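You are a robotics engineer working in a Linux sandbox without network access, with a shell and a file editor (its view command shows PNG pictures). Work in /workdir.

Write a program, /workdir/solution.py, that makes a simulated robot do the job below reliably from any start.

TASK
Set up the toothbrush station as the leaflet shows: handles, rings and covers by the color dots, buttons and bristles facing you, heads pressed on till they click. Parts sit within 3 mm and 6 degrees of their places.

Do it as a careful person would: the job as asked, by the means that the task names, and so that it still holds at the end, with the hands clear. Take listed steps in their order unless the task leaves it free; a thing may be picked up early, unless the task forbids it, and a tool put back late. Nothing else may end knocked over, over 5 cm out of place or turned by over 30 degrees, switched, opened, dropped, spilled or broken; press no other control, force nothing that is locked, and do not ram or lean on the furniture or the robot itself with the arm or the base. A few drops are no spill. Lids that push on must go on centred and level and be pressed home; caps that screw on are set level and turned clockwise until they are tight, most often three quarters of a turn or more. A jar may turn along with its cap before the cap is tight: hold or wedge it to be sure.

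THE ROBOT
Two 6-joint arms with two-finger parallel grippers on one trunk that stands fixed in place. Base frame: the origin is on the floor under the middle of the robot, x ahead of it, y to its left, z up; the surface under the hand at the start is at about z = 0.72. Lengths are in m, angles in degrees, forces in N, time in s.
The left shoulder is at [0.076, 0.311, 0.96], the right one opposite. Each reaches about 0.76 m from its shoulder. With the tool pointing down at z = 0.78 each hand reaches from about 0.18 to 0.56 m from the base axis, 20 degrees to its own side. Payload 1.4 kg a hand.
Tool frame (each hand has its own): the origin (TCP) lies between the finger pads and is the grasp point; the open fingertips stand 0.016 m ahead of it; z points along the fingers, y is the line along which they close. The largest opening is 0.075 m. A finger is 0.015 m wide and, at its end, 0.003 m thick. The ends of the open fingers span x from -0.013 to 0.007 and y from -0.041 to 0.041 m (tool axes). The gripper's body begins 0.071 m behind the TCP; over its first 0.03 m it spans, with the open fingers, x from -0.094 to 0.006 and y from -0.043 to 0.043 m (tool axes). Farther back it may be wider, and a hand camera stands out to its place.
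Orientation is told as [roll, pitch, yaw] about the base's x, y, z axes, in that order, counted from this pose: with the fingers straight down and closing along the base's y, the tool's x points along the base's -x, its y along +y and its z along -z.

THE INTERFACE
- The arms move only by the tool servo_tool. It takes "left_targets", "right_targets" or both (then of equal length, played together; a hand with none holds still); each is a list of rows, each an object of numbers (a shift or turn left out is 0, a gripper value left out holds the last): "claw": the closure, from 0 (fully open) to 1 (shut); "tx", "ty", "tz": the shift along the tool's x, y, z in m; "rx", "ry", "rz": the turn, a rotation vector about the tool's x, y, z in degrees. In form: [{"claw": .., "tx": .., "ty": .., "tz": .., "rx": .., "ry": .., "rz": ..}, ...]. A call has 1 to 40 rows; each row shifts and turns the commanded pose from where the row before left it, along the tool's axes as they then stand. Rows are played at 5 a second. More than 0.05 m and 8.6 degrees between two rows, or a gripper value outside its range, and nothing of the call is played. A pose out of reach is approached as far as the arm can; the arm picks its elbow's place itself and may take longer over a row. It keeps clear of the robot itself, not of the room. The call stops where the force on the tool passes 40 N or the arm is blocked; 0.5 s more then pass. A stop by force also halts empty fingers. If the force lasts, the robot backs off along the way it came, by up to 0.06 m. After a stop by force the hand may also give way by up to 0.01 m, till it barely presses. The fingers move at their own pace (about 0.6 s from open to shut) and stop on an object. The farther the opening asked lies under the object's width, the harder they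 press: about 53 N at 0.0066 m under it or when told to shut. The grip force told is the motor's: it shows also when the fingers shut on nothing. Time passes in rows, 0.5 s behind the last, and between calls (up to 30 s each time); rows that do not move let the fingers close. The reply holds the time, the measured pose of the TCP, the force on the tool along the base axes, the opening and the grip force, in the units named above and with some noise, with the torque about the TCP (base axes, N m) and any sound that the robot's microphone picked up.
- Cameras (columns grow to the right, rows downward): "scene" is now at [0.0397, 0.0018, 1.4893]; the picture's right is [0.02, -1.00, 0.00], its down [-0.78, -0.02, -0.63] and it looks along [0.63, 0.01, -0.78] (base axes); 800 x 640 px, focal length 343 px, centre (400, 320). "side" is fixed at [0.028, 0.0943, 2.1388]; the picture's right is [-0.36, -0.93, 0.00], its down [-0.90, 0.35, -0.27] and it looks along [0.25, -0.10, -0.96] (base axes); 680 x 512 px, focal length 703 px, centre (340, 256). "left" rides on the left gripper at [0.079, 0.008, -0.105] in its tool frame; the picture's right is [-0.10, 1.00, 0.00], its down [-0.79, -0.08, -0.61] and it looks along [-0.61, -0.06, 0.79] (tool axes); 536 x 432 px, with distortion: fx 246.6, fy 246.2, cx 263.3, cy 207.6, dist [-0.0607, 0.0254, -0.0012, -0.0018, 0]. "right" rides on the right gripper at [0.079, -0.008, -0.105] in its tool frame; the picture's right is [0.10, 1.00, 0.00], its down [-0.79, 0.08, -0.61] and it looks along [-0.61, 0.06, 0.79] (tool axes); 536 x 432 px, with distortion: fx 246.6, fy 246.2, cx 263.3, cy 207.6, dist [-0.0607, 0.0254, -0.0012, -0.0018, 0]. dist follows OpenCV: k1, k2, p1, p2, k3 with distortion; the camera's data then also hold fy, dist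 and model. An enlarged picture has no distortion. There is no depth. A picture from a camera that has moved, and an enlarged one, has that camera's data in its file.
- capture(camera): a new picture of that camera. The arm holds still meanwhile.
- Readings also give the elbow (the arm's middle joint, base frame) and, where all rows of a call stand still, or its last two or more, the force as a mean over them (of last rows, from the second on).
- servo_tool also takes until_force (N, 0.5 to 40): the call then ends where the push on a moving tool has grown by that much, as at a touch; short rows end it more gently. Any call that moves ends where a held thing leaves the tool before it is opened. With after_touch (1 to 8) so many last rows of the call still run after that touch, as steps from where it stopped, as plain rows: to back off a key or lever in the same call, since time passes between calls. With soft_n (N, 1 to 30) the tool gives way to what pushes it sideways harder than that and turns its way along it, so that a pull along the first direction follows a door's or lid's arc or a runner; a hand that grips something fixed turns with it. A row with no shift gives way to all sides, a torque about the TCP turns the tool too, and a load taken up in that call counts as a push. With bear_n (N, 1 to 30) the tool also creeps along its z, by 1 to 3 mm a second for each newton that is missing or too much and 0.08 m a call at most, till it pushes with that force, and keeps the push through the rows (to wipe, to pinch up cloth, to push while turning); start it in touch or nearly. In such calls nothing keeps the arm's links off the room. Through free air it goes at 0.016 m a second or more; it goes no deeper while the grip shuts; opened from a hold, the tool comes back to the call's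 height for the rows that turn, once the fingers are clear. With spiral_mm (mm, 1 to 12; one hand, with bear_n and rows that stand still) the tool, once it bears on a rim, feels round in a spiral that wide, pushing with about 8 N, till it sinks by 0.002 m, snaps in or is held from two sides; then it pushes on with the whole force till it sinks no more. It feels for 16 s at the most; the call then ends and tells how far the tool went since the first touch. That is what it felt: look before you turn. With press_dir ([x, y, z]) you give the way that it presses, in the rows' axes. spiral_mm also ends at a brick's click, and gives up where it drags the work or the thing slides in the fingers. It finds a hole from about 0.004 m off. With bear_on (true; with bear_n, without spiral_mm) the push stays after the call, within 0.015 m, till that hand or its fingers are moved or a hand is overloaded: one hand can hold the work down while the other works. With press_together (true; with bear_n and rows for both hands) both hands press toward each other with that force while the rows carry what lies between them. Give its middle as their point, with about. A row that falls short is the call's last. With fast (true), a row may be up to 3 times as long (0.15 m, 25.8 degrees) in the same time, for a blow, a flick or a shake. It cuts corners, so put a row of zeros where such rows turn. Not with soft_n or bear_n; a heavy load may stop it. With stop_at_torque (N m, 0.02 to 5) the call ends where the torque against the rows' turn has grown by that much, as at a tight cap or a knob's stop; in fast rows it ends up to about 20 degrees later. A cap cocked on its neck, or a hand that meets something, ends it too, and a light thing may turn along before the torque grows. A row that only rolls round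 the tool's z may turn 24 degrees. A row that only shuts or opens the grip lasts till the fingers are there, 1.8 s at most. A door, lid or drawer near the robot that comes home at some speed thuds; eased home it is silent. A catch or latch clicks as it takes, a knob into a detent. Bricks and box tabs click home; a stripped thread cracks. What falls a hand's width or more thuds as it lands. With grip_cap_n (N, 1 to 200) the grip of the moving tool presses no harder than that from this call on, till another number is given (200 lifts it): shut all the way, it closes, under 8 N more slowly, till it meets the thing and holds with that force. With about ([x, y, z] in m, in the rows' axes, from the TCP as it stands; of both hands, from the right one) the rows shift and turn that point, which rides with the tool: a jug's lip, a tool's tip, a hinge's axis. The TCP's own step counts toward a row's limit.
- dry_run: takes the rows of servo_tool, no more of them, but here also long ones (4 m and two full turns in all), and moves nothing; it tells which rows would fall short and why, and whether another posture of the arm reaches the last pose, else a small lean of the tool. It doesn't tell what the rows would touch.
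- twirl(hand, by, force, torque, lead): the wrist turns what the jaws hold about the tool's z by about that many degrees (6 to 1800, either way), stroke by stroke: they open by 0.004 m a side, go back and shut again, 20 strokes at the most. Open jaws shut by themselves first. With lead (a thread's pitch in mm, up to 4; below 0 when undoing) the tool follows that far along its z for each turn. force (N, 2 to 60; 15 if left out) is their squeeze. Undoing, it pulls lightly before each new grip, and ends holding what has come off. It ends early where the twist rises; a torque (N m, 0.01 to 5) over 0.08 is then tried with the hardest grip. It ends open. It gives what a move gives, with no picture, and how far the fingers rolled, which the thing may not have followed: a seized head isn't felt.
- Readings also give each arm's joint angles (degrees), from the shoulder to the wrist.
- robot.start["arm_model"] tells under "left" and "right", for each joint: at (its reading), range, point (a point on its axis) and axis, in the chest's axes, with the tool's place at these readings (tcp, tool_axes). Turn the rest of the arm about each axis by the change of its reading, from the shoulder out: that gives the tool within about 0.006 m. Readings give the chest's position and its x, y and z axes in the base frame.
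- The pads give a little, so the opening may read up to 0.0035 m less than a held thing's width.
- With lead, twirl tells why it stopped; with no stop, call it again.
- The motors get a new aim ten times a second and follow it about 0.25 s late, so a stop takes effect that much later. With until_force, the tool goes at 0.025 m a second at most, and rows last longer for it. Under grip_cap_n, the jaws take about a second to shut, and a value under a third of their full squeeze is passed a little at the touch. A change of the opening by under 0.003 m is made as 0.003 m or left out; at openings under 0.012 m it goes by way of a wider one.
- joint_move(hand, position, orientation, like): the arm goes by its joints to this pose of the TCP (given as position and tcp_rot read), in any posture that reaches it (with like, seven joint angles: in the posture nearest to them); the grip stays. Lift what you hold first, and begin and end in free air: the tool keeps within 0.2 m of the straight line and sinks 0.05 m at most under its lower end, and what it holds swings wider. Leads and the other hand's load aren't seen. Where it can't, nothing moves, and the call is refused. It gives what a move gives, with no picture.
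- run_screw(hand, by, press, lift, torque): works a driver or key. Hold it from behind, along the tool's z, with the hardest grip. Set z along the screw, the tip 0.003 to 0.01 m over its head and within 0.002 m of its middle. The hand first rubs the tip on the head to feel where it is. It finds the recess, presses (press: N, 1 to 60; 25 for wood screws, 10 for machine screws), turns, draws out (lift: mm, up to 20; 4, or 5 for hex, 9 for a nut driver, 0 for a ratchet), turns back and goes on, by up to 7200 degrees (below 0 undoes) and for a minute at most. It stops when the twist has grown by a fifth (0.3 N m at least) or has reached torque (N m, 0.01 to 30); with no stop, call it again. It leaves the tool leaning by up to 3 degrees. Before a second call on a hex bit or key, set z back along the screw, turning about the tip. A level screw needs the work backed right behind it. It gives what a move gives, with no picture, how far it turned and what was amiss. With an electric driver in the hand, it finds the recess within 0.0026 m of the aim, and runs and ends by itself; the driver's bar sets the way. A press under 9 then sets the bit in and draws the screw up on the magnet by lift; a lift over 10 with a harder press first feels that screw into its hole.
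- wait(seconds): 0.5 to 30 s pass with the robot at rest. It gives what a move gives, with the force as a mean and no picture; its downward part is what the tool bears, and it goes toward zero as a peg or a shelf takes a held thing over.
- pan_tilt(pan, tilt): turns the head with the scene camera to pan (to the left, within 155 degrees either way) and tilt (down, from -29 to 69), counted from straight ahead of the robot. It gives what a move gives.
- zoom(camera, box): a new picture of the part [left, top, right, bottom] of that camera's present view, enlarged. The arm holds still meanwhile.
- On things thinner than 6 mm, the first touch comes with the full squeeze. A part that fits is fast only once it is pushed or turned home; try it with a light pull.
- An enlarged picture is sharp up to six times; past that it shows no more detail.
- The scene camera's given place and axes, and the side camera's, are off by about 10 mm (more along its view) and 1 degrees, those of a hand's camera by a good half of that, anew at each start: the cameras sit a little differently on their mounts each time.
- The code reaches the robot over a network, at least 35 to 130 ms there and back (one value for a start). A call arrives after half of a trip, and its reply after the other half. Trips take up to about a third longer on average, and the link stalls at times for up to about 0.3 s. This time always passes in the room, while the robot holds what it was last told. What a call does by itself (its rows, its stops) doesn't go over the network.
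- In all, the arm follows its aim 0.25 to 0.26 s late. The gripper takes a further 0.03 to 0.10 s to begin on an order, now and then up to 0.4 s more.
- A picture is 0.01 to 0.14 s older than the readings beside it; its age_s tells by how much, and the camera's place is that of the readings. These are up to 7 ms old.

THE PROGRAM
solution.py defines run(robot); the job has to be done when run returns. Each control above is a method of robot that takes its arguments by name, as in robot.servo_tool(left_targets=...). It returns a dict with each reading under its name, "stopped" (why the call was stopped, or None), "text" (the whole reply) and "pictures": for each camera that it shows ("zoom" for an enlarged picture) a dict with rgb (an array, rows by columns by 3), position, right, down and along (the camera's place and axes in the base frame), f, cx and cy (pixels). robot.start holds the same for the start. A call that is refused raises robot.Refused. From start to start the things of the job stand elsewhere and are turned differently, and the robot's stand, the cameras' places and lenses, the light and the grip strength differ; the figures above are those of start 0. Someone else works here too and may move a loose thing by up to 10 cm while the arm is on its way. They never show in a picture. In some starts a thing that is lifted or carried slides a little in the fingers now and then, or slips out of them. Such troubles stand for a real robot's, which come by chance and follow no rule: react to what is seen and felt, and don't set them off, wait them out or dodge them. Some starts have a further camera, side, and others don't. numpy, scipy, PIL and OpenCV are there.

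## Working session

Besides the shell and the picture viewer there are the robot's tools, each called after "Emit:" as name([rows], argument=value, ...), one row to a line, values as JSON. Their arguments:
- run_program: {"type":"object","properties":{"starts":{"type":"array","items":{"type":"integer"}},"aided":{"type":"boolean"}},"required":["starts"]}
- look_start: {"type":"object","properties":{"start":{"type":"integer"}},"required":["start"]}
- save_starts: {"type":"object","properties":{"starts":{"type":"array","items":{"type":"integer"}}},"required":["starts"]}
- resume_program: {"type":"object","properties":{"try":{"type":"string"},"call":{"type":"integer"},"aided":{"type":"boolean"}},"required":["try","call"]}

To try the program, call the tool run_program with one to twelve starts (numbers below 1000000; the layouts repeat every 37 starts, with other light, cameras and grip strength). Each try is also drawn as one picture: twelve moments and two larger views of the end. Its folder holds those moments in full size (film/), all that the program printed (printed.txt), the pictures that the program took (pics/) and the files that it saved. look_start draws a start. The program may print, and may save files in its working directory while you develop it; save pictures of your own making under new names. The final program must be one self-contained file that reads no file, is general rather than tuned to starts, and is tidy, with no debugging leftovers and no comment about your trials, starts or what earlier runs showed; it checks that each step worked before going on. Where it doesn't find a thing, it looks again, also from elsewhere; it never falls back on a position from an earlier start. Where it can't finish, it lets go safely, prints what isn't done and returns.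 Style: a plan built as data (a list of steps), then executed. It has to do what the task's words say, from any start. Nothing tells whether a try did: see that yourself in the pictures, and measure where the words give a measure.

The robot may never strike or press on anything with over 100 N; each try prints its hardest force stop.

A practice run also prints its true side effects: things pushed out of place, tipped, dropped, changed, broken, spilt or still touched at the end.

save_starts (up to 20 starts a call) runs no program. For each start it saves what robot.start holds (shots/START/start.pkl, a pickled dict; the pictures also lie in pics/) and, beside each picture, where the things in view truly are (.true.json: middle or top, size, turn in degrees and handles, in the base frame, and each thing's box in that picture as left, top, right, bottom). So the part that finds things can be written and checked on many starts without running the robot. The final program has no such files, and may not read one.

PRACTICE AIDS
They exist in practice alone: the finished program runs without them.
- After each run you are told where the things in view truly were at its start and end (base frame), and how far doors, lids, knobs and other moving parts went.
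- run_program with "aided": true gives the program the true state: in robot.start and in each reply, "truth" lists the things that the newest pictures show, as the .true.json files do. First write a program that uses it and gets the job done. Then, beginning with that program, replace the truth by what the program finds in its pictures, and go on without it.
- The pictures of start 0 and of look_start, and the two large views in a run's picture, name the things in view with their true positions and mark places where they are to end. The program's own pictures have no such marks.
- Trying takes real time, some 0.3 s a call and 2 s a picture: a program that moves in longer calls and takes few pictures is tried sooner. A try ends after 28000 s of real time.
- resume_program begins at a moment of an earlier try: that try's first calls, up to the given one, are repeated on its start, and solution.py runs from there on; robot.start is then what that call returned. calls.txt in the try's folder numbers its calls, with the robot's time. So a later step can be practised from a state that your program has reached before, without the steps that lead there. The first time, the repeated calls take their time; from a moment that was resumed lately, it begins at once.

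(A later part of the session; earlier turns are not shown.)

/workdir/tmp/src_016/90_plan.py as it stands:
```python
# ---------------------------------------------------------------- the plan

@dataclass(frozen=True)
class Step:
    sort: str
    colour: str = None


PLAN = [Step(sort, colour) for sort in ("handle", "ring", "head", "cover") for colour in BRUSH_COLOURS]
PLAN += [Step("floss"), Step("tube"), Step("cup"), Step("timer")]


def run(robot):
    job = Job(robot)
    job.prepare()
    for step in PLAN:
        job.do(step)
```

```bash
cd /workdir && ls && wc -l src/*.py && cat build.py && ls runs
```

```text
__pycache__
build.py
cal0.py
dev.py
devrun.py
dv.py
ed.py
kin.py
lg.py
lk.py
main.py
pics
rec.py
runs
shots
sm.py
solution.py
src
start0
tmp
tools.py
vis.py
   162 src/10_geometry.py
   106 src/20_pieces.py
    78 src/25_solids.py
   115 src/30_shapes.py
    78 src/32_kinds.py
    51 src/35_colour.py
   223 src/40_fitting.py
    72 src/45_seeking.py
   263 src/50_arm.py
    85 src/55_routes.py
   347 src/60_scene.py
   231 src/70_grasps.py
   364 src/80_job.py
    81 src/90_plan.py
  2256 total
"""dev: joins src/*.py into main.py"""
import glob
open('/workdir/main.py','w').write(''.join(open(f).read() for f in sorted(glob.glob('/workdir/src/*.py'))).rstrip()+'\n')
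001_start0
003_start0
004_start0
005_start0
006_start0
006_start3
006_start8
007_start0
008_start0
009_start0
009_start1
009_start11
009_start2
009_start4
009_start5
009_start7
009_start8
010_start0
010_start3
011_start0
012_start0
013_start0
014_start0
015_start0
016_start0
017_start0
017_start1
017_start5
017_start7
018_start1
018_start10
018_start2
018_start3
018_start4
018_start5
018_start6
018_start7
```

```bash
cd /workdir && cat src/80_job.py src/90_plan.py
```

```text
# ---------------------------------------------------------------- actions

# Poses of the left hand as x, y, z, heading and pitch; the right hand's are mirrored.
STATION_VIEWS = ((-60, 90, 190, -25, 10), (-50, 20, 135, 5, 30), (-20, 130, 150, -55, 20))
SEARCH_VIEWS = ((-40, 300, 190, 10, 10), (110, 330, 200, 0, 25), (60, 460, 190, 45, 15), (90, 170, 240, -50, 20))
PARKED = (256, 480, 1010, 15, 15)
SHUT = 4.0
PRESSES = (8, 14, 19, 24, 29, 34)


def viewpoint(arm, x, y, z, heading, pitch):
    return shift(x, y * arm.side, z) @ aimed(heading * arm.side, pitch)


def within(*tolerances):
    """Weights for settling: the three shifts and the three turns may be off by so much."""
    return np.diag(1 / np.array(tolerances, float))


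class Job:
    """The things that the arms can do to the parts.  Each raises Trouble if it doesn't work out."""

    def __init__(self, robot):
        self.scene = Scene(robot)
        self.random = np.random.default_rng(0)
        self.misses = 0

    # Moving.

    def travel(self, arm, tool, solids=None):
        """Go to a pose by a way that keeps clear of everything."""
        goal = arm.joints_for(tool)
        if joint_margin(goal) < 1:
            raise Trouble(f"the {arm.name} arm doesn't reach there")
        solids = solids or self.scene.obstacles(arm, [arm.held])
        gaps = partial(arm.gaps, solids=solids + self.scene.other(arm).solids(), load=arm.load())
        for wanted, rounds in ((28, 4), (18, 4), (10, 8), (5, 12)):
            path = find_route(arm, goal, gaps, wanted, rounds, self.random)
            if path is not None:
                note("travel", arm, wanted, gaps(path).min())
                return arm.follow(paced(path, gaps(path)), free=True)
        raise Trouble(f"the {arm.name} arm finds no clear way")

    @staticmethod
    def glide(arm, tool, speed=7.0):
        """Go to a pose in a straight line."""
        path = tool_line(arm, arm.tool.world(), tool)
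        if joint_margin(path[1:]).min() < 0:
            raise Trouble(f"the {arm.name} arm can't go straight there")
        path[0] = arm.joints
        arm.follow(paced(path, np.full(len(path), FAR), speed))

    def withdraw(self, arm):
        """Take the hand out from among things, if that is where it is."""
        way_back, arm.way_back = arm.way_back, None
        if way_back is not None:
            self.glide(arm, way_back)

    def park(self, arm, solids=None):
        tool = self.scene.base @ viewpoint(arm, *PARKED)
        if norm((tool - arm.tool.world())[:3, 3]) > 40:
            self.travel(arm, tool, solids)

    def park_both(self):
        for arm in self.scene.arms:
            self.park(arm)

    # Finding.

    def prepare(self):
        """Find the station and the parts, and learn where the hands and their cameras truly are."""
        scene = self.scene
        unknown = [box((0, 900), (-700, 700), (0, 860)), box((490, 900), (-400, 400), (0, 1020))]
        for arm in scene.arms:
            arm.relax()
            self.park(arm, [solid.moved(scene.base) for solid in unknown] + arm.trunk())
        if not scene.find_station():
            raise Trouble("the station doesn't show")
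        scene.overview()
        if len(scene.seen()) < len(scene.parts):
            scene.overview(TABLE_HALVES)
        scene.stands = [Frame(shift(*part.local[:2, 3], MAT_Z), solids=[part.kind.stand])
                        for part in scene.seen() if part.kind.stand]
        note("parts", scene)
        for arm in scene.arms:
            found = 0
            for view in STATION_VIEWS:
                self.travel(arm, viewpoint(arm, *view))
                if not found:
                    scene.calibrate_camera(arm)
                found += scene.calibrate_arm(arm)
            self.park(arm)
            if not found:
                raise Trouble(f"the {arm.name} camera doesn't show the station")

    def search(self, part):
        """Look for a part from the head, then with the hands' cameras from nearer by."""
        scene = self.scene
        self.park_both()
        for regions in (MAT_HALVES, TABLE_HALVES):
            scene.overview(regions)
            if part.state != "unseen":
                return
        for arm in scene.arms:
            for view in SEARCH_VIEWS:
                with suppress(Trouble):
                    self.travel(arm, viewpoint(arm, *view))
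                    scene.survey([scene.picture(arm.name)], forget=False)
                if part.state != "unseen":
                    return
            self.park(arm)
        raise Trouble(f"{part} doesn't show anywhere")

    def examine(self, part):
        """Look at a part from near by, to see better how it lies."""
        arm, tool = choose_viewpoint(self.scene, part, self.random)
        self.park(self.scene.other(arm))
        self.travel(arm, tool)
        self.scene.reconsider(arm, part, keep=True)

    # Taking.

    def approach(self, part, grasp):
        """Bring the open hand in front of a part, and make sure of the part and of the room around it."""
        scene, arm = self.scene, grasp.arm
        before = grasp.hold @ shift(z=-standoff(part, grasp.hold) - FIRST_LOOK)
        self.park(scene.other(arm))
        arm.grip(grasp.opening)
        expected = part.world()
        self.travel(arm, expected @ before)
        scene.overview([MAT_HALVES[int(expected[1, 3] < 0)]], forget=False)
        part.doubt((4, 4, 1 + part.touched + part.kind.peg / 2), 0.3)
        share = scene.look(arm, [part], part.points(), 8)
        if share < WELL_SHOWN:
            scene.reconsider(arm, part, keep=share > 0.5)
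        if part.state == "unseen":
            raise Trouble(f"{part} isn't where it was")
        if not part.kind.period or part.kind.period == 180:
            spin = heading_of(inverse(part.world()) @ expected)
            part.spin(spin - wrap(spin, part.kind.period) if part.kind.period else spin)
        moved = to_twist(inverse(expected @ grasp.hold) @ part.world() @ grasp.hold)
        if norm(moved[:3]) > 12 or norm(moved[3:]) > 15:
            raise Trouble(f"{part} has moved")
        joints = arm.joints_for(np.array(taking(part.world() @ grasp.hold, standoff(part, grasp.hold))))
        if arm.gaps(joints, scene.obstacles(arm, part.chain())).min() < (TIGHT / 2 if grasp.cost < 50 else 2 * TIGHTEST):
            raise Trouble(f"there is no room to take {part} this way")
        arm.settle(np.eye(4), part.world() @ before, within(2.5, 2, 6, 3, 3, 3), 2)

    def pick(self, part, grasp):
        scene, arm = self.scene, grasp.arm
        self.approach(part, grasp)
        arm.way_back = arm.tool.world()
        self.glide(arm, part.world() @ grasp.hold)
        part.doubt((1, 1, 0.2), 0.2)
        if not scene.look(arm, [part], part.points(), 4):
            part.lose()
            raise Trouble(f"{part} isn't between the fingers")
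        arm.settle(np.eye(4), part.world() @ grasp.hold, within(1.6, 1, 0.3 * part.kind.bites[0] - 0.1, 2.5, 2.5, 2.5))
        arm.grip(0, grip_cap_n=part.kind.squeeze)
        arm.rest()
        note("gripped", part, arm.opening, arm.reply[arm.name + "_finger_force"])
        part.touched, self.misses = True, 0
        if arm.opening < SHUT:
            arm.grip(grasp.opening)
            part.lose()
            raise Trouble(f"the fingers shut on nothing instead of {part}")
        part.attach(arm.tool)
        part.state, arm.held = "held", part
        centre, axis = Z * grasp.hold[2, 3], part.local[:3, 2]
        centred = shift(*apply(part.local, centre) * (1, 0, 1)) @ swing(axis, axis * (1, 0, 1))
        part.reset(centred @ pose(part.local[:3, :3]) @ shift(*-centre), 0, 0)
        self.loosen(arm, 0, (3, 0, 5))
        arm.way_back = shift(z=LIFT) @ arm.tool.world()
        self.withdraw(arm)
        self.watch(arm, part.points(), 1.5)

    @staticmethod
    def loosen(arm, shifts, turns):
        """Doubt how the part sits in the hand: across it, along the pads' closing, and along it."""
        part, across, along = arm.held, arm.tool.world()[:3, 1], arm.held.world()[:3, 2]
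        axes = pose(np.c_[unit(np.cross(across, along)), across, along])
        part.doubt(shifts, np.multiply(turns, (1, 1, bool(part.kind.period))), axes, inverse(part.local)[:3, 3] * Z)

    def watch(self, arm, points, slip, place=None):
        """Look at the part in the hand, which may have slipped so far, and at the place it is over."""
        part, stack = arm.held, place.stack if place else ()
        self.loosen(arm, np.multiply(slip, (1, 0.3, 1)), np.multiply(slip, (0.4, 2, 0.7)))
        for host in stack[:1]:
            host.doubt(0.1, (0.2, 0.2, 0.3))
        if arm.opening < SHUT or not self.scene.look(arm, [part, *stack[:1]], points, 3 + 2 * slip, bool(place), stack[1:]):
            raise Trouble(f"{part} doesn't show in the hand")

    # Putting.

    def hover(self, arm, place, turned):
        """Carry the part in the hand to above a place."""
        part = arm.held
        lifted = shift(z=part.kind.hover)
        self.travel(arm, lifted @ place.pose() @ turned @ inverse(part.local))
        mouth = apply(place.pose(), circle(25, part.kind.gate - 10))
        self.watch(arm, np.vstack([part.points(), mouth]), 2, place if place.manner == "home" else None)
        arm.settle(part.local, lifted @ place.pose() @ turned, within(1.5, 1.5, 9, 2, 2, 2 if part.kind.period else 99), 3)

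    def line_up(self, arm, place, turned, gap=4.5):
        """Bring the part to where a turn of the shoulder alone takes it into the mouth of its place."""
        part = arm.held
        for attempt in range(5):
            gate = place.pose() @ turned @ shift(z=part.kind.gate)
            arc = arm.motions(part.local)[:3, 1]
            skew = arc[:2] / arc[2]
            weights = within(part.kind.play, part.kind.play, 3.5, 2, 2, 1.4 if part.kind.period else 99)
            weights[:2, 2] = -skew / part.kind.play
            nudges = arm.settle(part.local, gate @ shift(*skew * gap, gap), weights)
            if attempt and not nudges:
                return
            self.watch(arm, apply(gate, corners((-22, 22), (-22, 22), (-10, 28))), 0.2, place)

    def insert(self, arm, place, turned):
        """Set the part in the hand into its hole or onto its brush, and see how it sits."""
        part, kind = arm.held, arm.held.kind

        def over(height):
            return place.pose() @ turned @ shift(z=height)

        self.hover(arm, place, turned)
        arm.way_back, arm.sounds = arm.tool.world(), []
        for _ in range(4):
            self.glide(arm, over(kind.gate + 5) @ inverse(part.local), 5)
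            self.line_up(arm, place, turned)
            note("lined up", part, to_twist(inverse(over(kind.gate)) @ part.world()))
            arm.sink(part.local, over(kind.gate - 3)[2, 3])
            with suppress(*[Trouble] * (part.sort == "ring")):
                self.watch(arm, apply(over(kind.gate), corners((-22, 22), (-22, 22), (-10, 40))), 0.8, place)
            note("lowered", part, to_twist(inverse(over(kind.gate)) @ part.world()))
            if part.world()[2, 3] < over(kind.gate - 1.2)[2, 3]:
                break
        else:
            raise Trouble(f"{part} doesn't go in")
        with suppress(Trouble):
            if part.sort != "ring":
                self.glide(arm, shift(*(over(0) - part.world())[:3, 3]) @ arm.tool.world(), 4)
                note("seated", part, to_twist(inverse(over(0)) @ part.world()), arm.reply[arm.name + "_contact_force"])
            if part.sort == "head" and abs(heading_of(turned)) < 7 and can_press(inverse(part.local)):
                self.press(arm)
        self.let_go(arm)
        self.inspect(arm, part, place)

    @staticmethod
    def press(arm):
        """Push the part in the hand along its axis, harder and harder till it clicks."""
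        for force in PRESSES:
            if any("snap" in sound for sound in arm.sounds):
                break
            arm.play(np.linspace(arm.commanded(), arm.pushing(arm.held.local, force), 5)[1:])
            note("press", force, arm.reply[arm.name + "_contact_force"], arm.held.world()[:3, 3], arm.sounds[-1])
        arm.play(np.linspace(arm.commanded(), arm.neutral(arm.joints), 5)[1:])

    def lay_down(self, arm, place, turned):
        """Stand or lay the part in the hand on the table."""
        part, target = arm.held, place.pose() @ turned
        with suppress(Trouble):
            self.hover(arm, place, turned)
        self.travel(arm, shift(z=14) @ target @ inverse(part.local))
        with suppress(Trouble):
            self.glide(arm, shift(z=5) @ target @ inverse(part.local), 5)
            arm.sink(part.local, target[2, 3] - 2)
        self.let_go(arm)
        part.reset(shift(*(part.local - target)[:2, 3]) @ target, (3, 3, 0.5), (0.7, 0.7, 3))
        if not self.scene.look(arm, [part], part.points(), 8):
            part.lose()

    def let_go(self, arm):
        part = arm.held
        arm.rest()
        arm.grip(min(WIDEST, arm.opening + SPARE_OPENING - 3))
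        arm.way_back = arm.tool.world() @ shift(z=-standoff(part, inverse(part.local)))
        part.attach(None)
        part.state, arm.held = "loose", None
        arm.rest()
        self.withdraw(arm)

    def inspect(self, arm, part, place):
        """See whether a part that was just let go sits as it should, and if so, count it as placed."""
        kind, clicked = part.kind, any("snap" in sound for sound in arm.sounds)
        part.attach(place.host())
        seated = place.local @ turn(Z, heading_of(inverse(place.local) @ part.local))
        part.reset(seated, (1, 1, 3), (1.5, 1.5, 2 * bool(kind.period)))
        shown = self.scene.look(arm, [part, *place.stack[:1]], part.points(), 5, True, place.stack[1:])
        note("placed", part, to_twist(inverse(place.local) @ part.local))
        if clicked if part.sort == "head" else shown and place.takes(part):
            part.state = "placed"
            part.reset(place.local @ turn(Z, heading_of(inverse(place.local) @ part.local)), 0.3, 0.7)
        elif not shown:
            part.lose()
            raise Trouble(f"{part} doesn't show in its place")

    # Whole moves.

    def take(self, part, home, waiting=()):
        """Pick up a part, for its home or else for a spot aside; or first, what is in its way."""
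        scene, places = self.scene, [home] if home else []
        grasp = choose_grasp(scene, part, places)
        if grasp.cost > DETOUR:
            places += spots_for(scene, part)
            grasp = choose_grasp(scene, part, places)
        blocker = find_blocker(scene, part, places, grasp, waiting) if len(waiting) < 2 else None
        note("grasp", part, grasp, blocker)
        if blocker:
            self.take(blocker, None, (*waiting, part))
        elif np.isfinite(grasp.cost):
            self.pick(part, grasp)
        else:
            self.examine(part)
            raise Trouble(f"there is no way to take {part} as it seems to lie")

    def put(self, arm, home=None):
        """Put the part in the hand in its home, or aside if it has none or doesn't get there."""
        part = arm.held
        places = spots_for(self.scene, part) + [home] * (home is not None and self.misses < 2)
        cost, place, turned = choose_put(self.scene, arm, places, home)
        note("put", part, cost, place.manner, place.pose()[:3, 3], heading_of(turned))
        if not np.isfinite(cost):
            raise Trouble(f"{part} can't be put anywhere as it is held")
        if place is home and place.stack and part.kind.period:
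            turned = turned @ turn(Z, -np.clip(heading_of(place.pose()) / 2, -3, 3))
        self.misses += 1
        (self.insert if place.manner == "home" else self.lay_down)(arm, place, turned)

    def advance(self, part, home):
        """One move toward having a part in its home, or aside if none is given; True if that part was moved."""
        scene = self.scene
        if not scene.holder():
            if part.state == "unseen" or scene.overview():
                self.search(part)
            self.take(part, home)
        arm = scene.holder()
        wanted = arm.held is part
        self.put(arm, home if wanted else None)
        return wanted

    def review(self, parts):
        """See from the head whether placed parts still sit as they should; if not, they are to be done again."""
        scene = self.scene
        for part in parts:
            part.doubt((1.5, 1.5, 1), (4, 4, 3 * bool(part.kind.period)), about=Z * part.kind.height / 2)
            share, _ = fit([scene.picture("scene", part.points())], [part], [part], scene.bodies(), 5)[part]
            note("review", part, share * 100, to_twist(inverse(part.home.local) @ part.local))
            if share < 0.3:
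                part.lose()
            elif not part.home.takes(part, 1.5):
                part.state = "loose"

    def recover(self):
        """After trouble: notice if a part has left the hand, and take the hands clear."""
        for arm in self.scene.arms:
            with suppress(Trouble):
                if arm.held:
                    arm.rest()
                if arm.held and arm.opening < SHUT:
                    arm.held.lose()
                    arm.held = None
                self.withdraw(arm)


# ---------------------------------------------------------------- the plan

BRUSH_ORDER = ("handle", "ring", "head", "cover")
FRONT_ORDER = ("floss", "tube", "cup", "timer")
MOVES_PER_STEP = 7
PASSES = 4
MISHAPS = (Trouble, ArithmeticError, LookupError, ValueError, cv2.error)


@dataclass
class Step:
    """Bring a part to its home, or without one, set it aside."""

    part: Part
    home: Place = None


def make_plan(scene):
    """The leaflet's steps in order; ahead of them, setting aside what the brushes would hem in."""
    parts = {sort: [part for part in scene.parts if part.sort == sort] for sort in KINDS}
    for head, colour in zip(sorted(parts["head"], key=lambda head: head.local[1, 3]), sorted(scene.dots, key=scene.dots.get)):
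        head.colour = colour
    steps, stacks = [], dict.fromkeys(scene.dots, ())
    for sort in BRUSH_ORDER:
        for part in sorted(parts[sort], key=lambda part: -abs(part.local[1, 3])):
            stack = stacks[part.colour]
            at = (0, 0) if stack else (BRUSH_ROW, scene.dots[part.colour])
            steps.append(Step(part, Place(shift(*at, part.kind.seat), stack)))
            stacks[part.colour] = (*stack, part)
    front = [Step(part, Place(shift(FRONT_ROW, FRONT_PLACES[sort], part.kind.seat)))
             for sort in FRONT_ORDER for part in parts[sort]]
    for step in steps + front:
        step.part.home = step.home
    hemmed_in = [Step(step.part) for step in front if would_be_hemmed_in(scene, step.part, step.home)]
    return hemmed_in + steps + front


def carry_out(job, step):
    part, home = step.part, step.home
    for _ in range(MOVES_PER_STEP):
        if part.state == "placed" or home and any(below.state != "placed" for below in home.stack):
            return
        try:
            if job.advance(part, home) and home is None:
                return
        except MISHAPS as trouble:
            print(f"Working on {part}: {trouble}.")
            note("trouble", trouble)
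            job.recover()


def clear_away(job):
    """Put down whatever is still held and take the hands clear."""
    for arm in job.scene.arms:
        for _ in range(3):
            try:
                if arm.held:
                    job.put(arm)
                job.park(arm)
            except MISHAPS:
                job.recover()


def run(robot):
    job = Job(robot)
    try:
        job.prepare()
    except Trouble as trouble:
        print(f"Nothing is done: {trouble}.")
        return
    plan = make_plan(job.scene)
    for _ in range(PASSES):
        for step in plan:
            carry_out(job, step)
        clear_away(job)
        job.review([part for part in job.scene.parts if part.state == "placed" and part.sort in ("cover", *FRONT_ORDER)])
        plan = [step for step in plan if step.home]
        if all(step.part.state == "placed" for step in plan):
            break
    missing = [str(part) for part in job.scene.parts if part.state != "placed"]
    print("Not in place: " + ", ".join(missing) + "." if missing else "The station is set up.")
```

```bash
cd /workdir && cat src/10_geometry.py src/20_pieces.py src/25_solids.py
```

```text
"""Sets up the toothbrush station with two arms and their cameras.

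Lengths are in mm, angles in degrees, forces in N.  Poses are 4x4 matrices in the
station's frame: origin in the middle of its top, x away from the robot, z up.
"""
from contextlib import suppress
from dataclasses import dataclass
from functools import partial
from itertools import groupby, product

import cv2
import numpy as np
from scipy.optimize import linear_sum_assignment
from scipy.sparse.csgraph import dijkstra
from scipy.spatial import ConvexHull

cv2.setNumThreads(1)


def note(*_, **__): pass


class Trouble(Exception):
    """An action did not work out; its step may be tried again."""


# ---------------------------------------------------------------- rigid motions

X, Y, Z = np.eye(3)


def pose(rotation=np.eye(3), position=(0, 0, 0)):
    rotation, position = np.asarray(rotation), np.asarray(position)
    result = np.zeros(np.broadcast_shapes(rotation.shape[:-2], position.shape[:-1]) + (4, 4))
    result[..., :3, :3] = rotation
    result[..., :3, 3] = position
    result[..., 3, 3] = 1
    return result


def shift(x=0.0, y=0.0, z=0.0):
    return pose(position=np.stack(np.broadcast_arrays(x, y, z), -1))


def turn(axis, degrees):
    """Rotation about a unit axis; an array of angles gives an array of poses."""
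    angle = np.radians(degrees)[..., None, None]
    skew = np.array([[0, -axis[2], axis[1]], [axis[2], 0, -axis[0]], [-axis[1], axis[0], 0]])
    return pose(np.eye(3) + np.sin(angle) * skew + (1 - np.cos(angle)) * (skew @ skew))


def inverse(m):
    back = np.swapaxes(m[..., :3, :3], -1, -2)
    return pose(back, -(back @ m[..., :3, 3:])[..., 0])


def apply(m, points):
    points = np.asarray(points, float)
    if points.ndim == 1:
        return m[..., :3, :3] @ points + m[..., :3, 3]
    return points @ np.swapaxes(m[..., :3, :3], -1, -2) + m[..., None, :3, 3]


def from_twist(twist):
    """Pose of a shift followed by a rotation vector in degrees."""
    return pose(cv2.Rodrigues(np.radians(twist[3:]))[0], twist[:3])


def to_twist(m):
    r = m[:3, :3]
    vector = np.array([r[2, 1] - r[1, 2], r[0, 2] - r[2, 0], r[1, 0] - r[0, 1]]) / 2
    sine, cosine = norm(vector), (np.trace(r) - 1) / 2
    if cosine < -0.9:
        vector = cv2.Rodrigues(r.copy())[0][:, 0]
    elif sine > 1e-12:
        vector *= np.arctan2(sine, cosine) / sine
    return np.r_[m[:3, 3], np.degrees(vector)]


def norm(v):
    return np.sqrt(np.sum(np.square(v), -1))


def unit(v):
    return v / np.maximum(norm(v), 1e-12)[..., None]


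def angle_between(a, b):
    return np.degrees(np.arccos(np.clip(np.sum(unit(a) * unit(b), -1), -1, 1)))


def heading_of(m):
    return np.degrees(np.arctan2(m[1, 0] - m[0, 1], m[0, 0] + m[1, 1]))


def wrap(degrees, period=360):
    return (degrees + period / 2) % period - period / 2


def between(a, b, share):
    return a @ from_twist(to_twist(inverse(a) @ b) * share)


def swing(source, target):
    """The least rotation that takes one direction to another."""
    return turn(unit(np.cross(source, target)), angle_between(source, target))


# ---------------------------------------------------------------- arm kinematics

SIDES = {"left": 1, "right": -1}
SHOULDER = np.array([60.0, 300.0, 960.0])
SHOULDER_OFFSET, UPPER_ARM, FOREARM, ELBOW_OFFSET, WRIST = 20.0, 264.0, 245.0, 60.0, 74.4
TOOL = np.array([44.0, 0.0, 165.9])
JOINT_RANGE = np.array([[-148, 173], [-88, 118], [2, 175], [-88, 88], [2, 178], [-118, 118]])
FINGERS_DOWN = turn(Y, 180)


def link_poses(side, joints):
    """Poses of the six links and the tool in the robot's base frame."""
    q = np.moveaxis(np.asarray(joints, float), -1, 0)
    links = [shift(*SHOULDER * (1, side, 1)) @ turn(Z, -side * q[0])]
    for step in (shift(x=SHOULDER_OFFSET) @ turn(Y, q[1]),
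                 shift(z=UPPER_ARM) @ turn(Y, q[2]),
                 shift(-ELBOW_OFFSET, 0, FOREARM) @ turn(Y, q[3]),
                 shift(z=WRIST) @ turn(X, -side * (q[4] - 90)),
                 turn(Z, -side * q[5]),
                 shift(*TOOL)):
        links.append(links[-1] @ step)
    return links


def solve_joints(side, tool):
    """Joint angles for tool poses in the base frame; NaN where the arm is too short."""
    wrist = apply(tool, -TOOL) - SHOULDER * (1, side, 1)
    yaw = np.arctan2(wrist[..., 1], wrist[..., 0])
    r = turn(Z, -np.degrees(yaw)) @ tool
    sway = np.arcsin(np.clip(-r[..., 1, 2], -1, 1))
    pitch = np.arctan2(r[..., 0, 2], r[..., 2, 2]) % (2 * np.pi)
    roll = np.arctan2(r[..., 1, 0], r[..., 1, 1])
    out = norm(wrist[..., :2]) - SHOULDER_OFFSET - WRIST * np.sin(pitch)
    up = wrist[..., 2] - WRIST * np.cos(pitch)
    forearm = np.hypot(FOREARM, ELBOW_OFFSET)
    cosine = (out ** 2 + up ** 2 - UPPER_ARM ** 2 - forearm ** 2) / (2 * UPPER_ARM * forearm)
    bend = np.where(abs(cosine) <= 1, np.arccos(np.clip(cosine, -1, 1)), np.nan)
    lift = np.arctan2(out, up) - np.arctan2(forearm * np.sin(bend), UPPER_ARM + forearm * np.cos(bend))
    elbow = bend + np.arctan2(ELBOW_OFFSET, FOREARM)
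    return np.degrees(np.stack([-side * yaw, lift, elbow, pitch - lift - elbow,
                                np.pi / 2 - side * sway, -side * roll], -1))


def joint_margin(joints):
    """Degrees left to the nearest joint limit."""
    margin = np.minimum(joints - JOINT_RANGE[:, 0], JOINT_RANGE[:, 1] - joints).min(-1)
    return np.nan_to_num(margin, nan=-99.0)


def aimed(heading=0.0, pitch=0.0, roll=0.0):
    """Tool orientation: fingers down, then leaned by pitch toward the heading."""
    return turn(Z, heading) @ turn(Y, np.negative(pitch)) @ FINGERS_DOWN @ turn(Z, roll)


# ---------------------------------------------------------------- models for seeing

class Piece:
    """A convex bit of one colour, or a flat mark facing one way.

    Pieces without edges are never fitted; they only hide what lies behind them.
    """

    def __init__(self, colour, points, edges=True, facing=None):
        self.colour, self.edges, self.facing = colour, edges, facing
        self.points = np.asarray(points, float)
        self.planes = np.unique(ConvexHull(self.points).equations.round(4), axis=0)
        self.centre = (self.points.min(0) + self.points.max(0)) / 2
        self.radius = norm(self.points - self.centre).max()

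    def entry(self, eye, rays):
        """Distance along each unit ray at which it enters the piece; inf on a miss."""
        depth = np.full(len(rays), np.inf)
        along = rays @ (self.centre - eye)
        near = np.flatnonzero(norm(self.centre - eye) ** 2 - along ** 2 < self.radius ** 2)
        if len(near):
            slope = rays[near] @ self.planes[:, :3].T + 1e-12
            cut = -(self.planes[:, :3] @ eye + self.planes[:, 3]) / slope
            enter = np.where(slope < 0, cut, 0).max(1)
            leave = np.where(slope > 0, cut, np.inf).min(1)
            depth[near] = np.where((0 < enter) & (enter < leave), enter, np.inf)
        return depth

    def shows(self, eye):
        return self.facing is None or unit(eye - self.centre) @ self.facing > 0.1

    def rim(self, eye):
        """Indices of the corners on the outline as seen from the eye, in order."""
        ahead = -self.planes[np.argmax(self.planes[:, :3] @ eye + self.planes[:, 3]), :3]
        right = unit(np.cross(ahead, np.eye(3)[np.argmin(abs(ahead))]))
        flat = (self.points - eye) @ np.c_[right, np.cross(ahead, right), ahead]
        flat = flat[:, :2] / np.maximum(flat[:, 2:], 1e-6)
        return cv2.convexHull((flat - flat.mean(0)).astype(np.float32), returnPoints=False)[:, 0]


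def circle(radius, z, facets=36):
    angle = np.arange(facets) * 2 * np.pi / facets
    return np.c_[radius * np.cos(angle), radius * np.sin(angle), np.full(facets, z)]


def lathe(colour, *profile, at=np.eye(4), facets=36, edges=True):
    """A round piece from (height, radius) pairs."""
    return Piece(colour, apply(at, np.vstack([circle(r, z, facets) for z, r in profile])), edges)


def mark(colour, outline, at):
    points = np.vstack([outline, outline + 0.05 * Z])
    return Piece(colour, apply(at, points), facing=at[:3, 2])


def disc(colour, radius, at):
    return mark(colour, circle(radius, 0), at)


def corners(xs, ys, zs):
    return np.array([(x, y, z) for x in xs for y in ys for z in zs], float)


def block(colour, xs, ys, zs, edges=True):
    return Piece(colour, corners(xs, ys, zs), edges)


class Frame:
    """A pose relative to a parent, how sure it is, and the pieces and solids that ride on it."""

    def __init__(self, local=np.eye(4), parent=None, pieces=(), solids=()):
        self.local, self.parent = local.copy(), parent
        self.pieces, self.solids = list(pieces), list(solids)
        self.covariance = np.zeros((6, 6))

    def chain(self):
        return [self] + (self.parent.chain() if self.parent else [])

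    def world(self):
        return self.parent.world() @ self.local if self.parent else self.local

    def points(self):
        return apply(self.world(), np.vstack([piece.points for piece in self.pieces]))

    def placed_solids(self):
        return [solid.moved(self.world()) for solid in self.solids]

    def attach(self, parent):
        world = self.world()
        self.parent = parent
        self.local = inverse(parent.world()) @ world if parent else world

    def doubt(self, shifts, turns, axes=None, about=(0, 0, 0)):
        """Add uncertainty, given along world axes (or others) about a point of the frame."""
        axes = np.eye(3) if axes is None else axes[:3, :3]
        back = self.world()[:3, :3].T @ axes
        lever = np.radians(np.cross(about, back.T).T)
        spread = np.block([[back, lever], [np.zeros((3, 3)), back]])
        spread = spread * np.r_[np.broadcast_to(shifts, 3), np.broadcast_to(turns, 3)]
        self.covariance = self.covariance + spread @ spread.T

    def reset(self, local, shifts, turns, **where):
        self.local, self.covariance = local.copy(), np.zeros((6, 6))
        self.doubt(shifts, turns, **where)


# ---------------------------------------------------------------- models for keeping clear

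FAR = 40.0


@dataclass
class Solid:
    """A box with rounded upright edges.  Slack says how much nearer than usual one may come."""

    at: np.ndarray
    half: np.ndarray
    rounding: float = 0.0
    slack: float = 0.0

    def moved(self, by):
        return Solid(by @ self.at, self.half, self.rounding, self.slack)

    def distance(self, points):
        over = abs((points - self.at[:3, 3]) @ self.at[:3, :3]) - self.half
        x, y, z = over[..., 0] + self.rounding, over[..., 1] + self.rounding, over[..., 2]
        flat = np.hypot(np.maximum(x, 0), np.maximum(y, 0)) + np.minimum(np.maximum(x, y), 0) - self.rounding
        return np.hypot(np.maximum(flat, 0), np.maximum(z, 0)) + np.minimum(np.maximum(flat, z), 0)

    def balls(self):
        """Balls (x, y, z, radius) that stand in for the solid when it is carried."""
        radius = self.half.min()
        spans = [np.linspace(radius - half, half - radius, 1 + int(np.ceil(3 * (half - radius) / max(radius, 4))))
                 for half in self.half]
        core = corners(*spans)
        rim = circle(1, 0, 12)[:, :2] * self.half[:2] if self.rounding else corners((-1, 1), (-1, 0, 1), (0,))[:, :2] * self.half[:2]
        ends = np.vstack([np.c_[rim, np.full(len(rim), z)] for z in (-self.half[2], self.half[2])])
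        return np.c_[apply(self.at, np.vstack([core, ends])), np.r_[np.full(len(core), radius), np.zeros(len(ends))]]


def box(xs, ys, zs, rounding=0.0, slack=0.0):
    spans = np.array([xs, ys, zs], float)
    return Solid(pose(position=spans.mean(1)), abs(spans[:, 1] - spans[:, 0]) / 2, rounding, slack)


def rod(radius, low, high, slack=0.0):
    return box((-radius, radius), (-radius, radius), (low, high), radius, slack)


def ball_row(start, end, radius, gap=None):
    count = 1 + int(np.ceil(norm(np.subtract(end, start)) / (gap or radius)))
    return np.c_[np.linspace(start, end, count), np.full(count, radius)]


def in_bunches(balls, size=8):
    """Balls grouped with their neighbours, so that most can be ruled out at once."""
    if len(balls) <= size:
        return np.resize(balls, (1, size, 4))
    ordered = balls[np.argsort(balls[:, np.argmax(np.ptp(balls[:, :3], axis=0))])]
    half = size * max(1, round(len(balls) / size / 2))
    return np.vstack([in_bunches(ordered[:half], size), in_bunches(ordered[half:], size)])


def clearance(placed, solids):
    """Least gap, up to FAR, between the solids and bunches of balls, for each of their poses.

    placed lists pairs of poses (n, 4, 4) and the bunches (m, k, 4) that ride on them.
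    """
    gap = np.full(len(placed[0][0]), FAR)
    for poses, bunches in placed:
        middles = bunches[..., :3].mean(1)
        bounds = (norm(bunches[..., :3] - middles[:, None]) + bunches[..., 3]).max(1)
        middle = middles.mean(0)
        bound = (norm(middles - middle) + bounds).max()
        centres, middles = apply(poses, middle), apply(poses, middles)
        for solid in solids:
            near = np.flatnonzero(solid.distance(centres) - bound + solid.slack < gap)
            if len(near):
                row, bunch = np.nonzero(solid.distance(middles[near]) - bounds + solid.slack < gap[near, None])
                points = apply(poses[near[row]], bunches[bunch, :, :3])
                np.minimum.at(gap, near[row], (solid.distance(points) - bunches[bunch, :, 3]).min(1) + solid.slack)
    return gap
```

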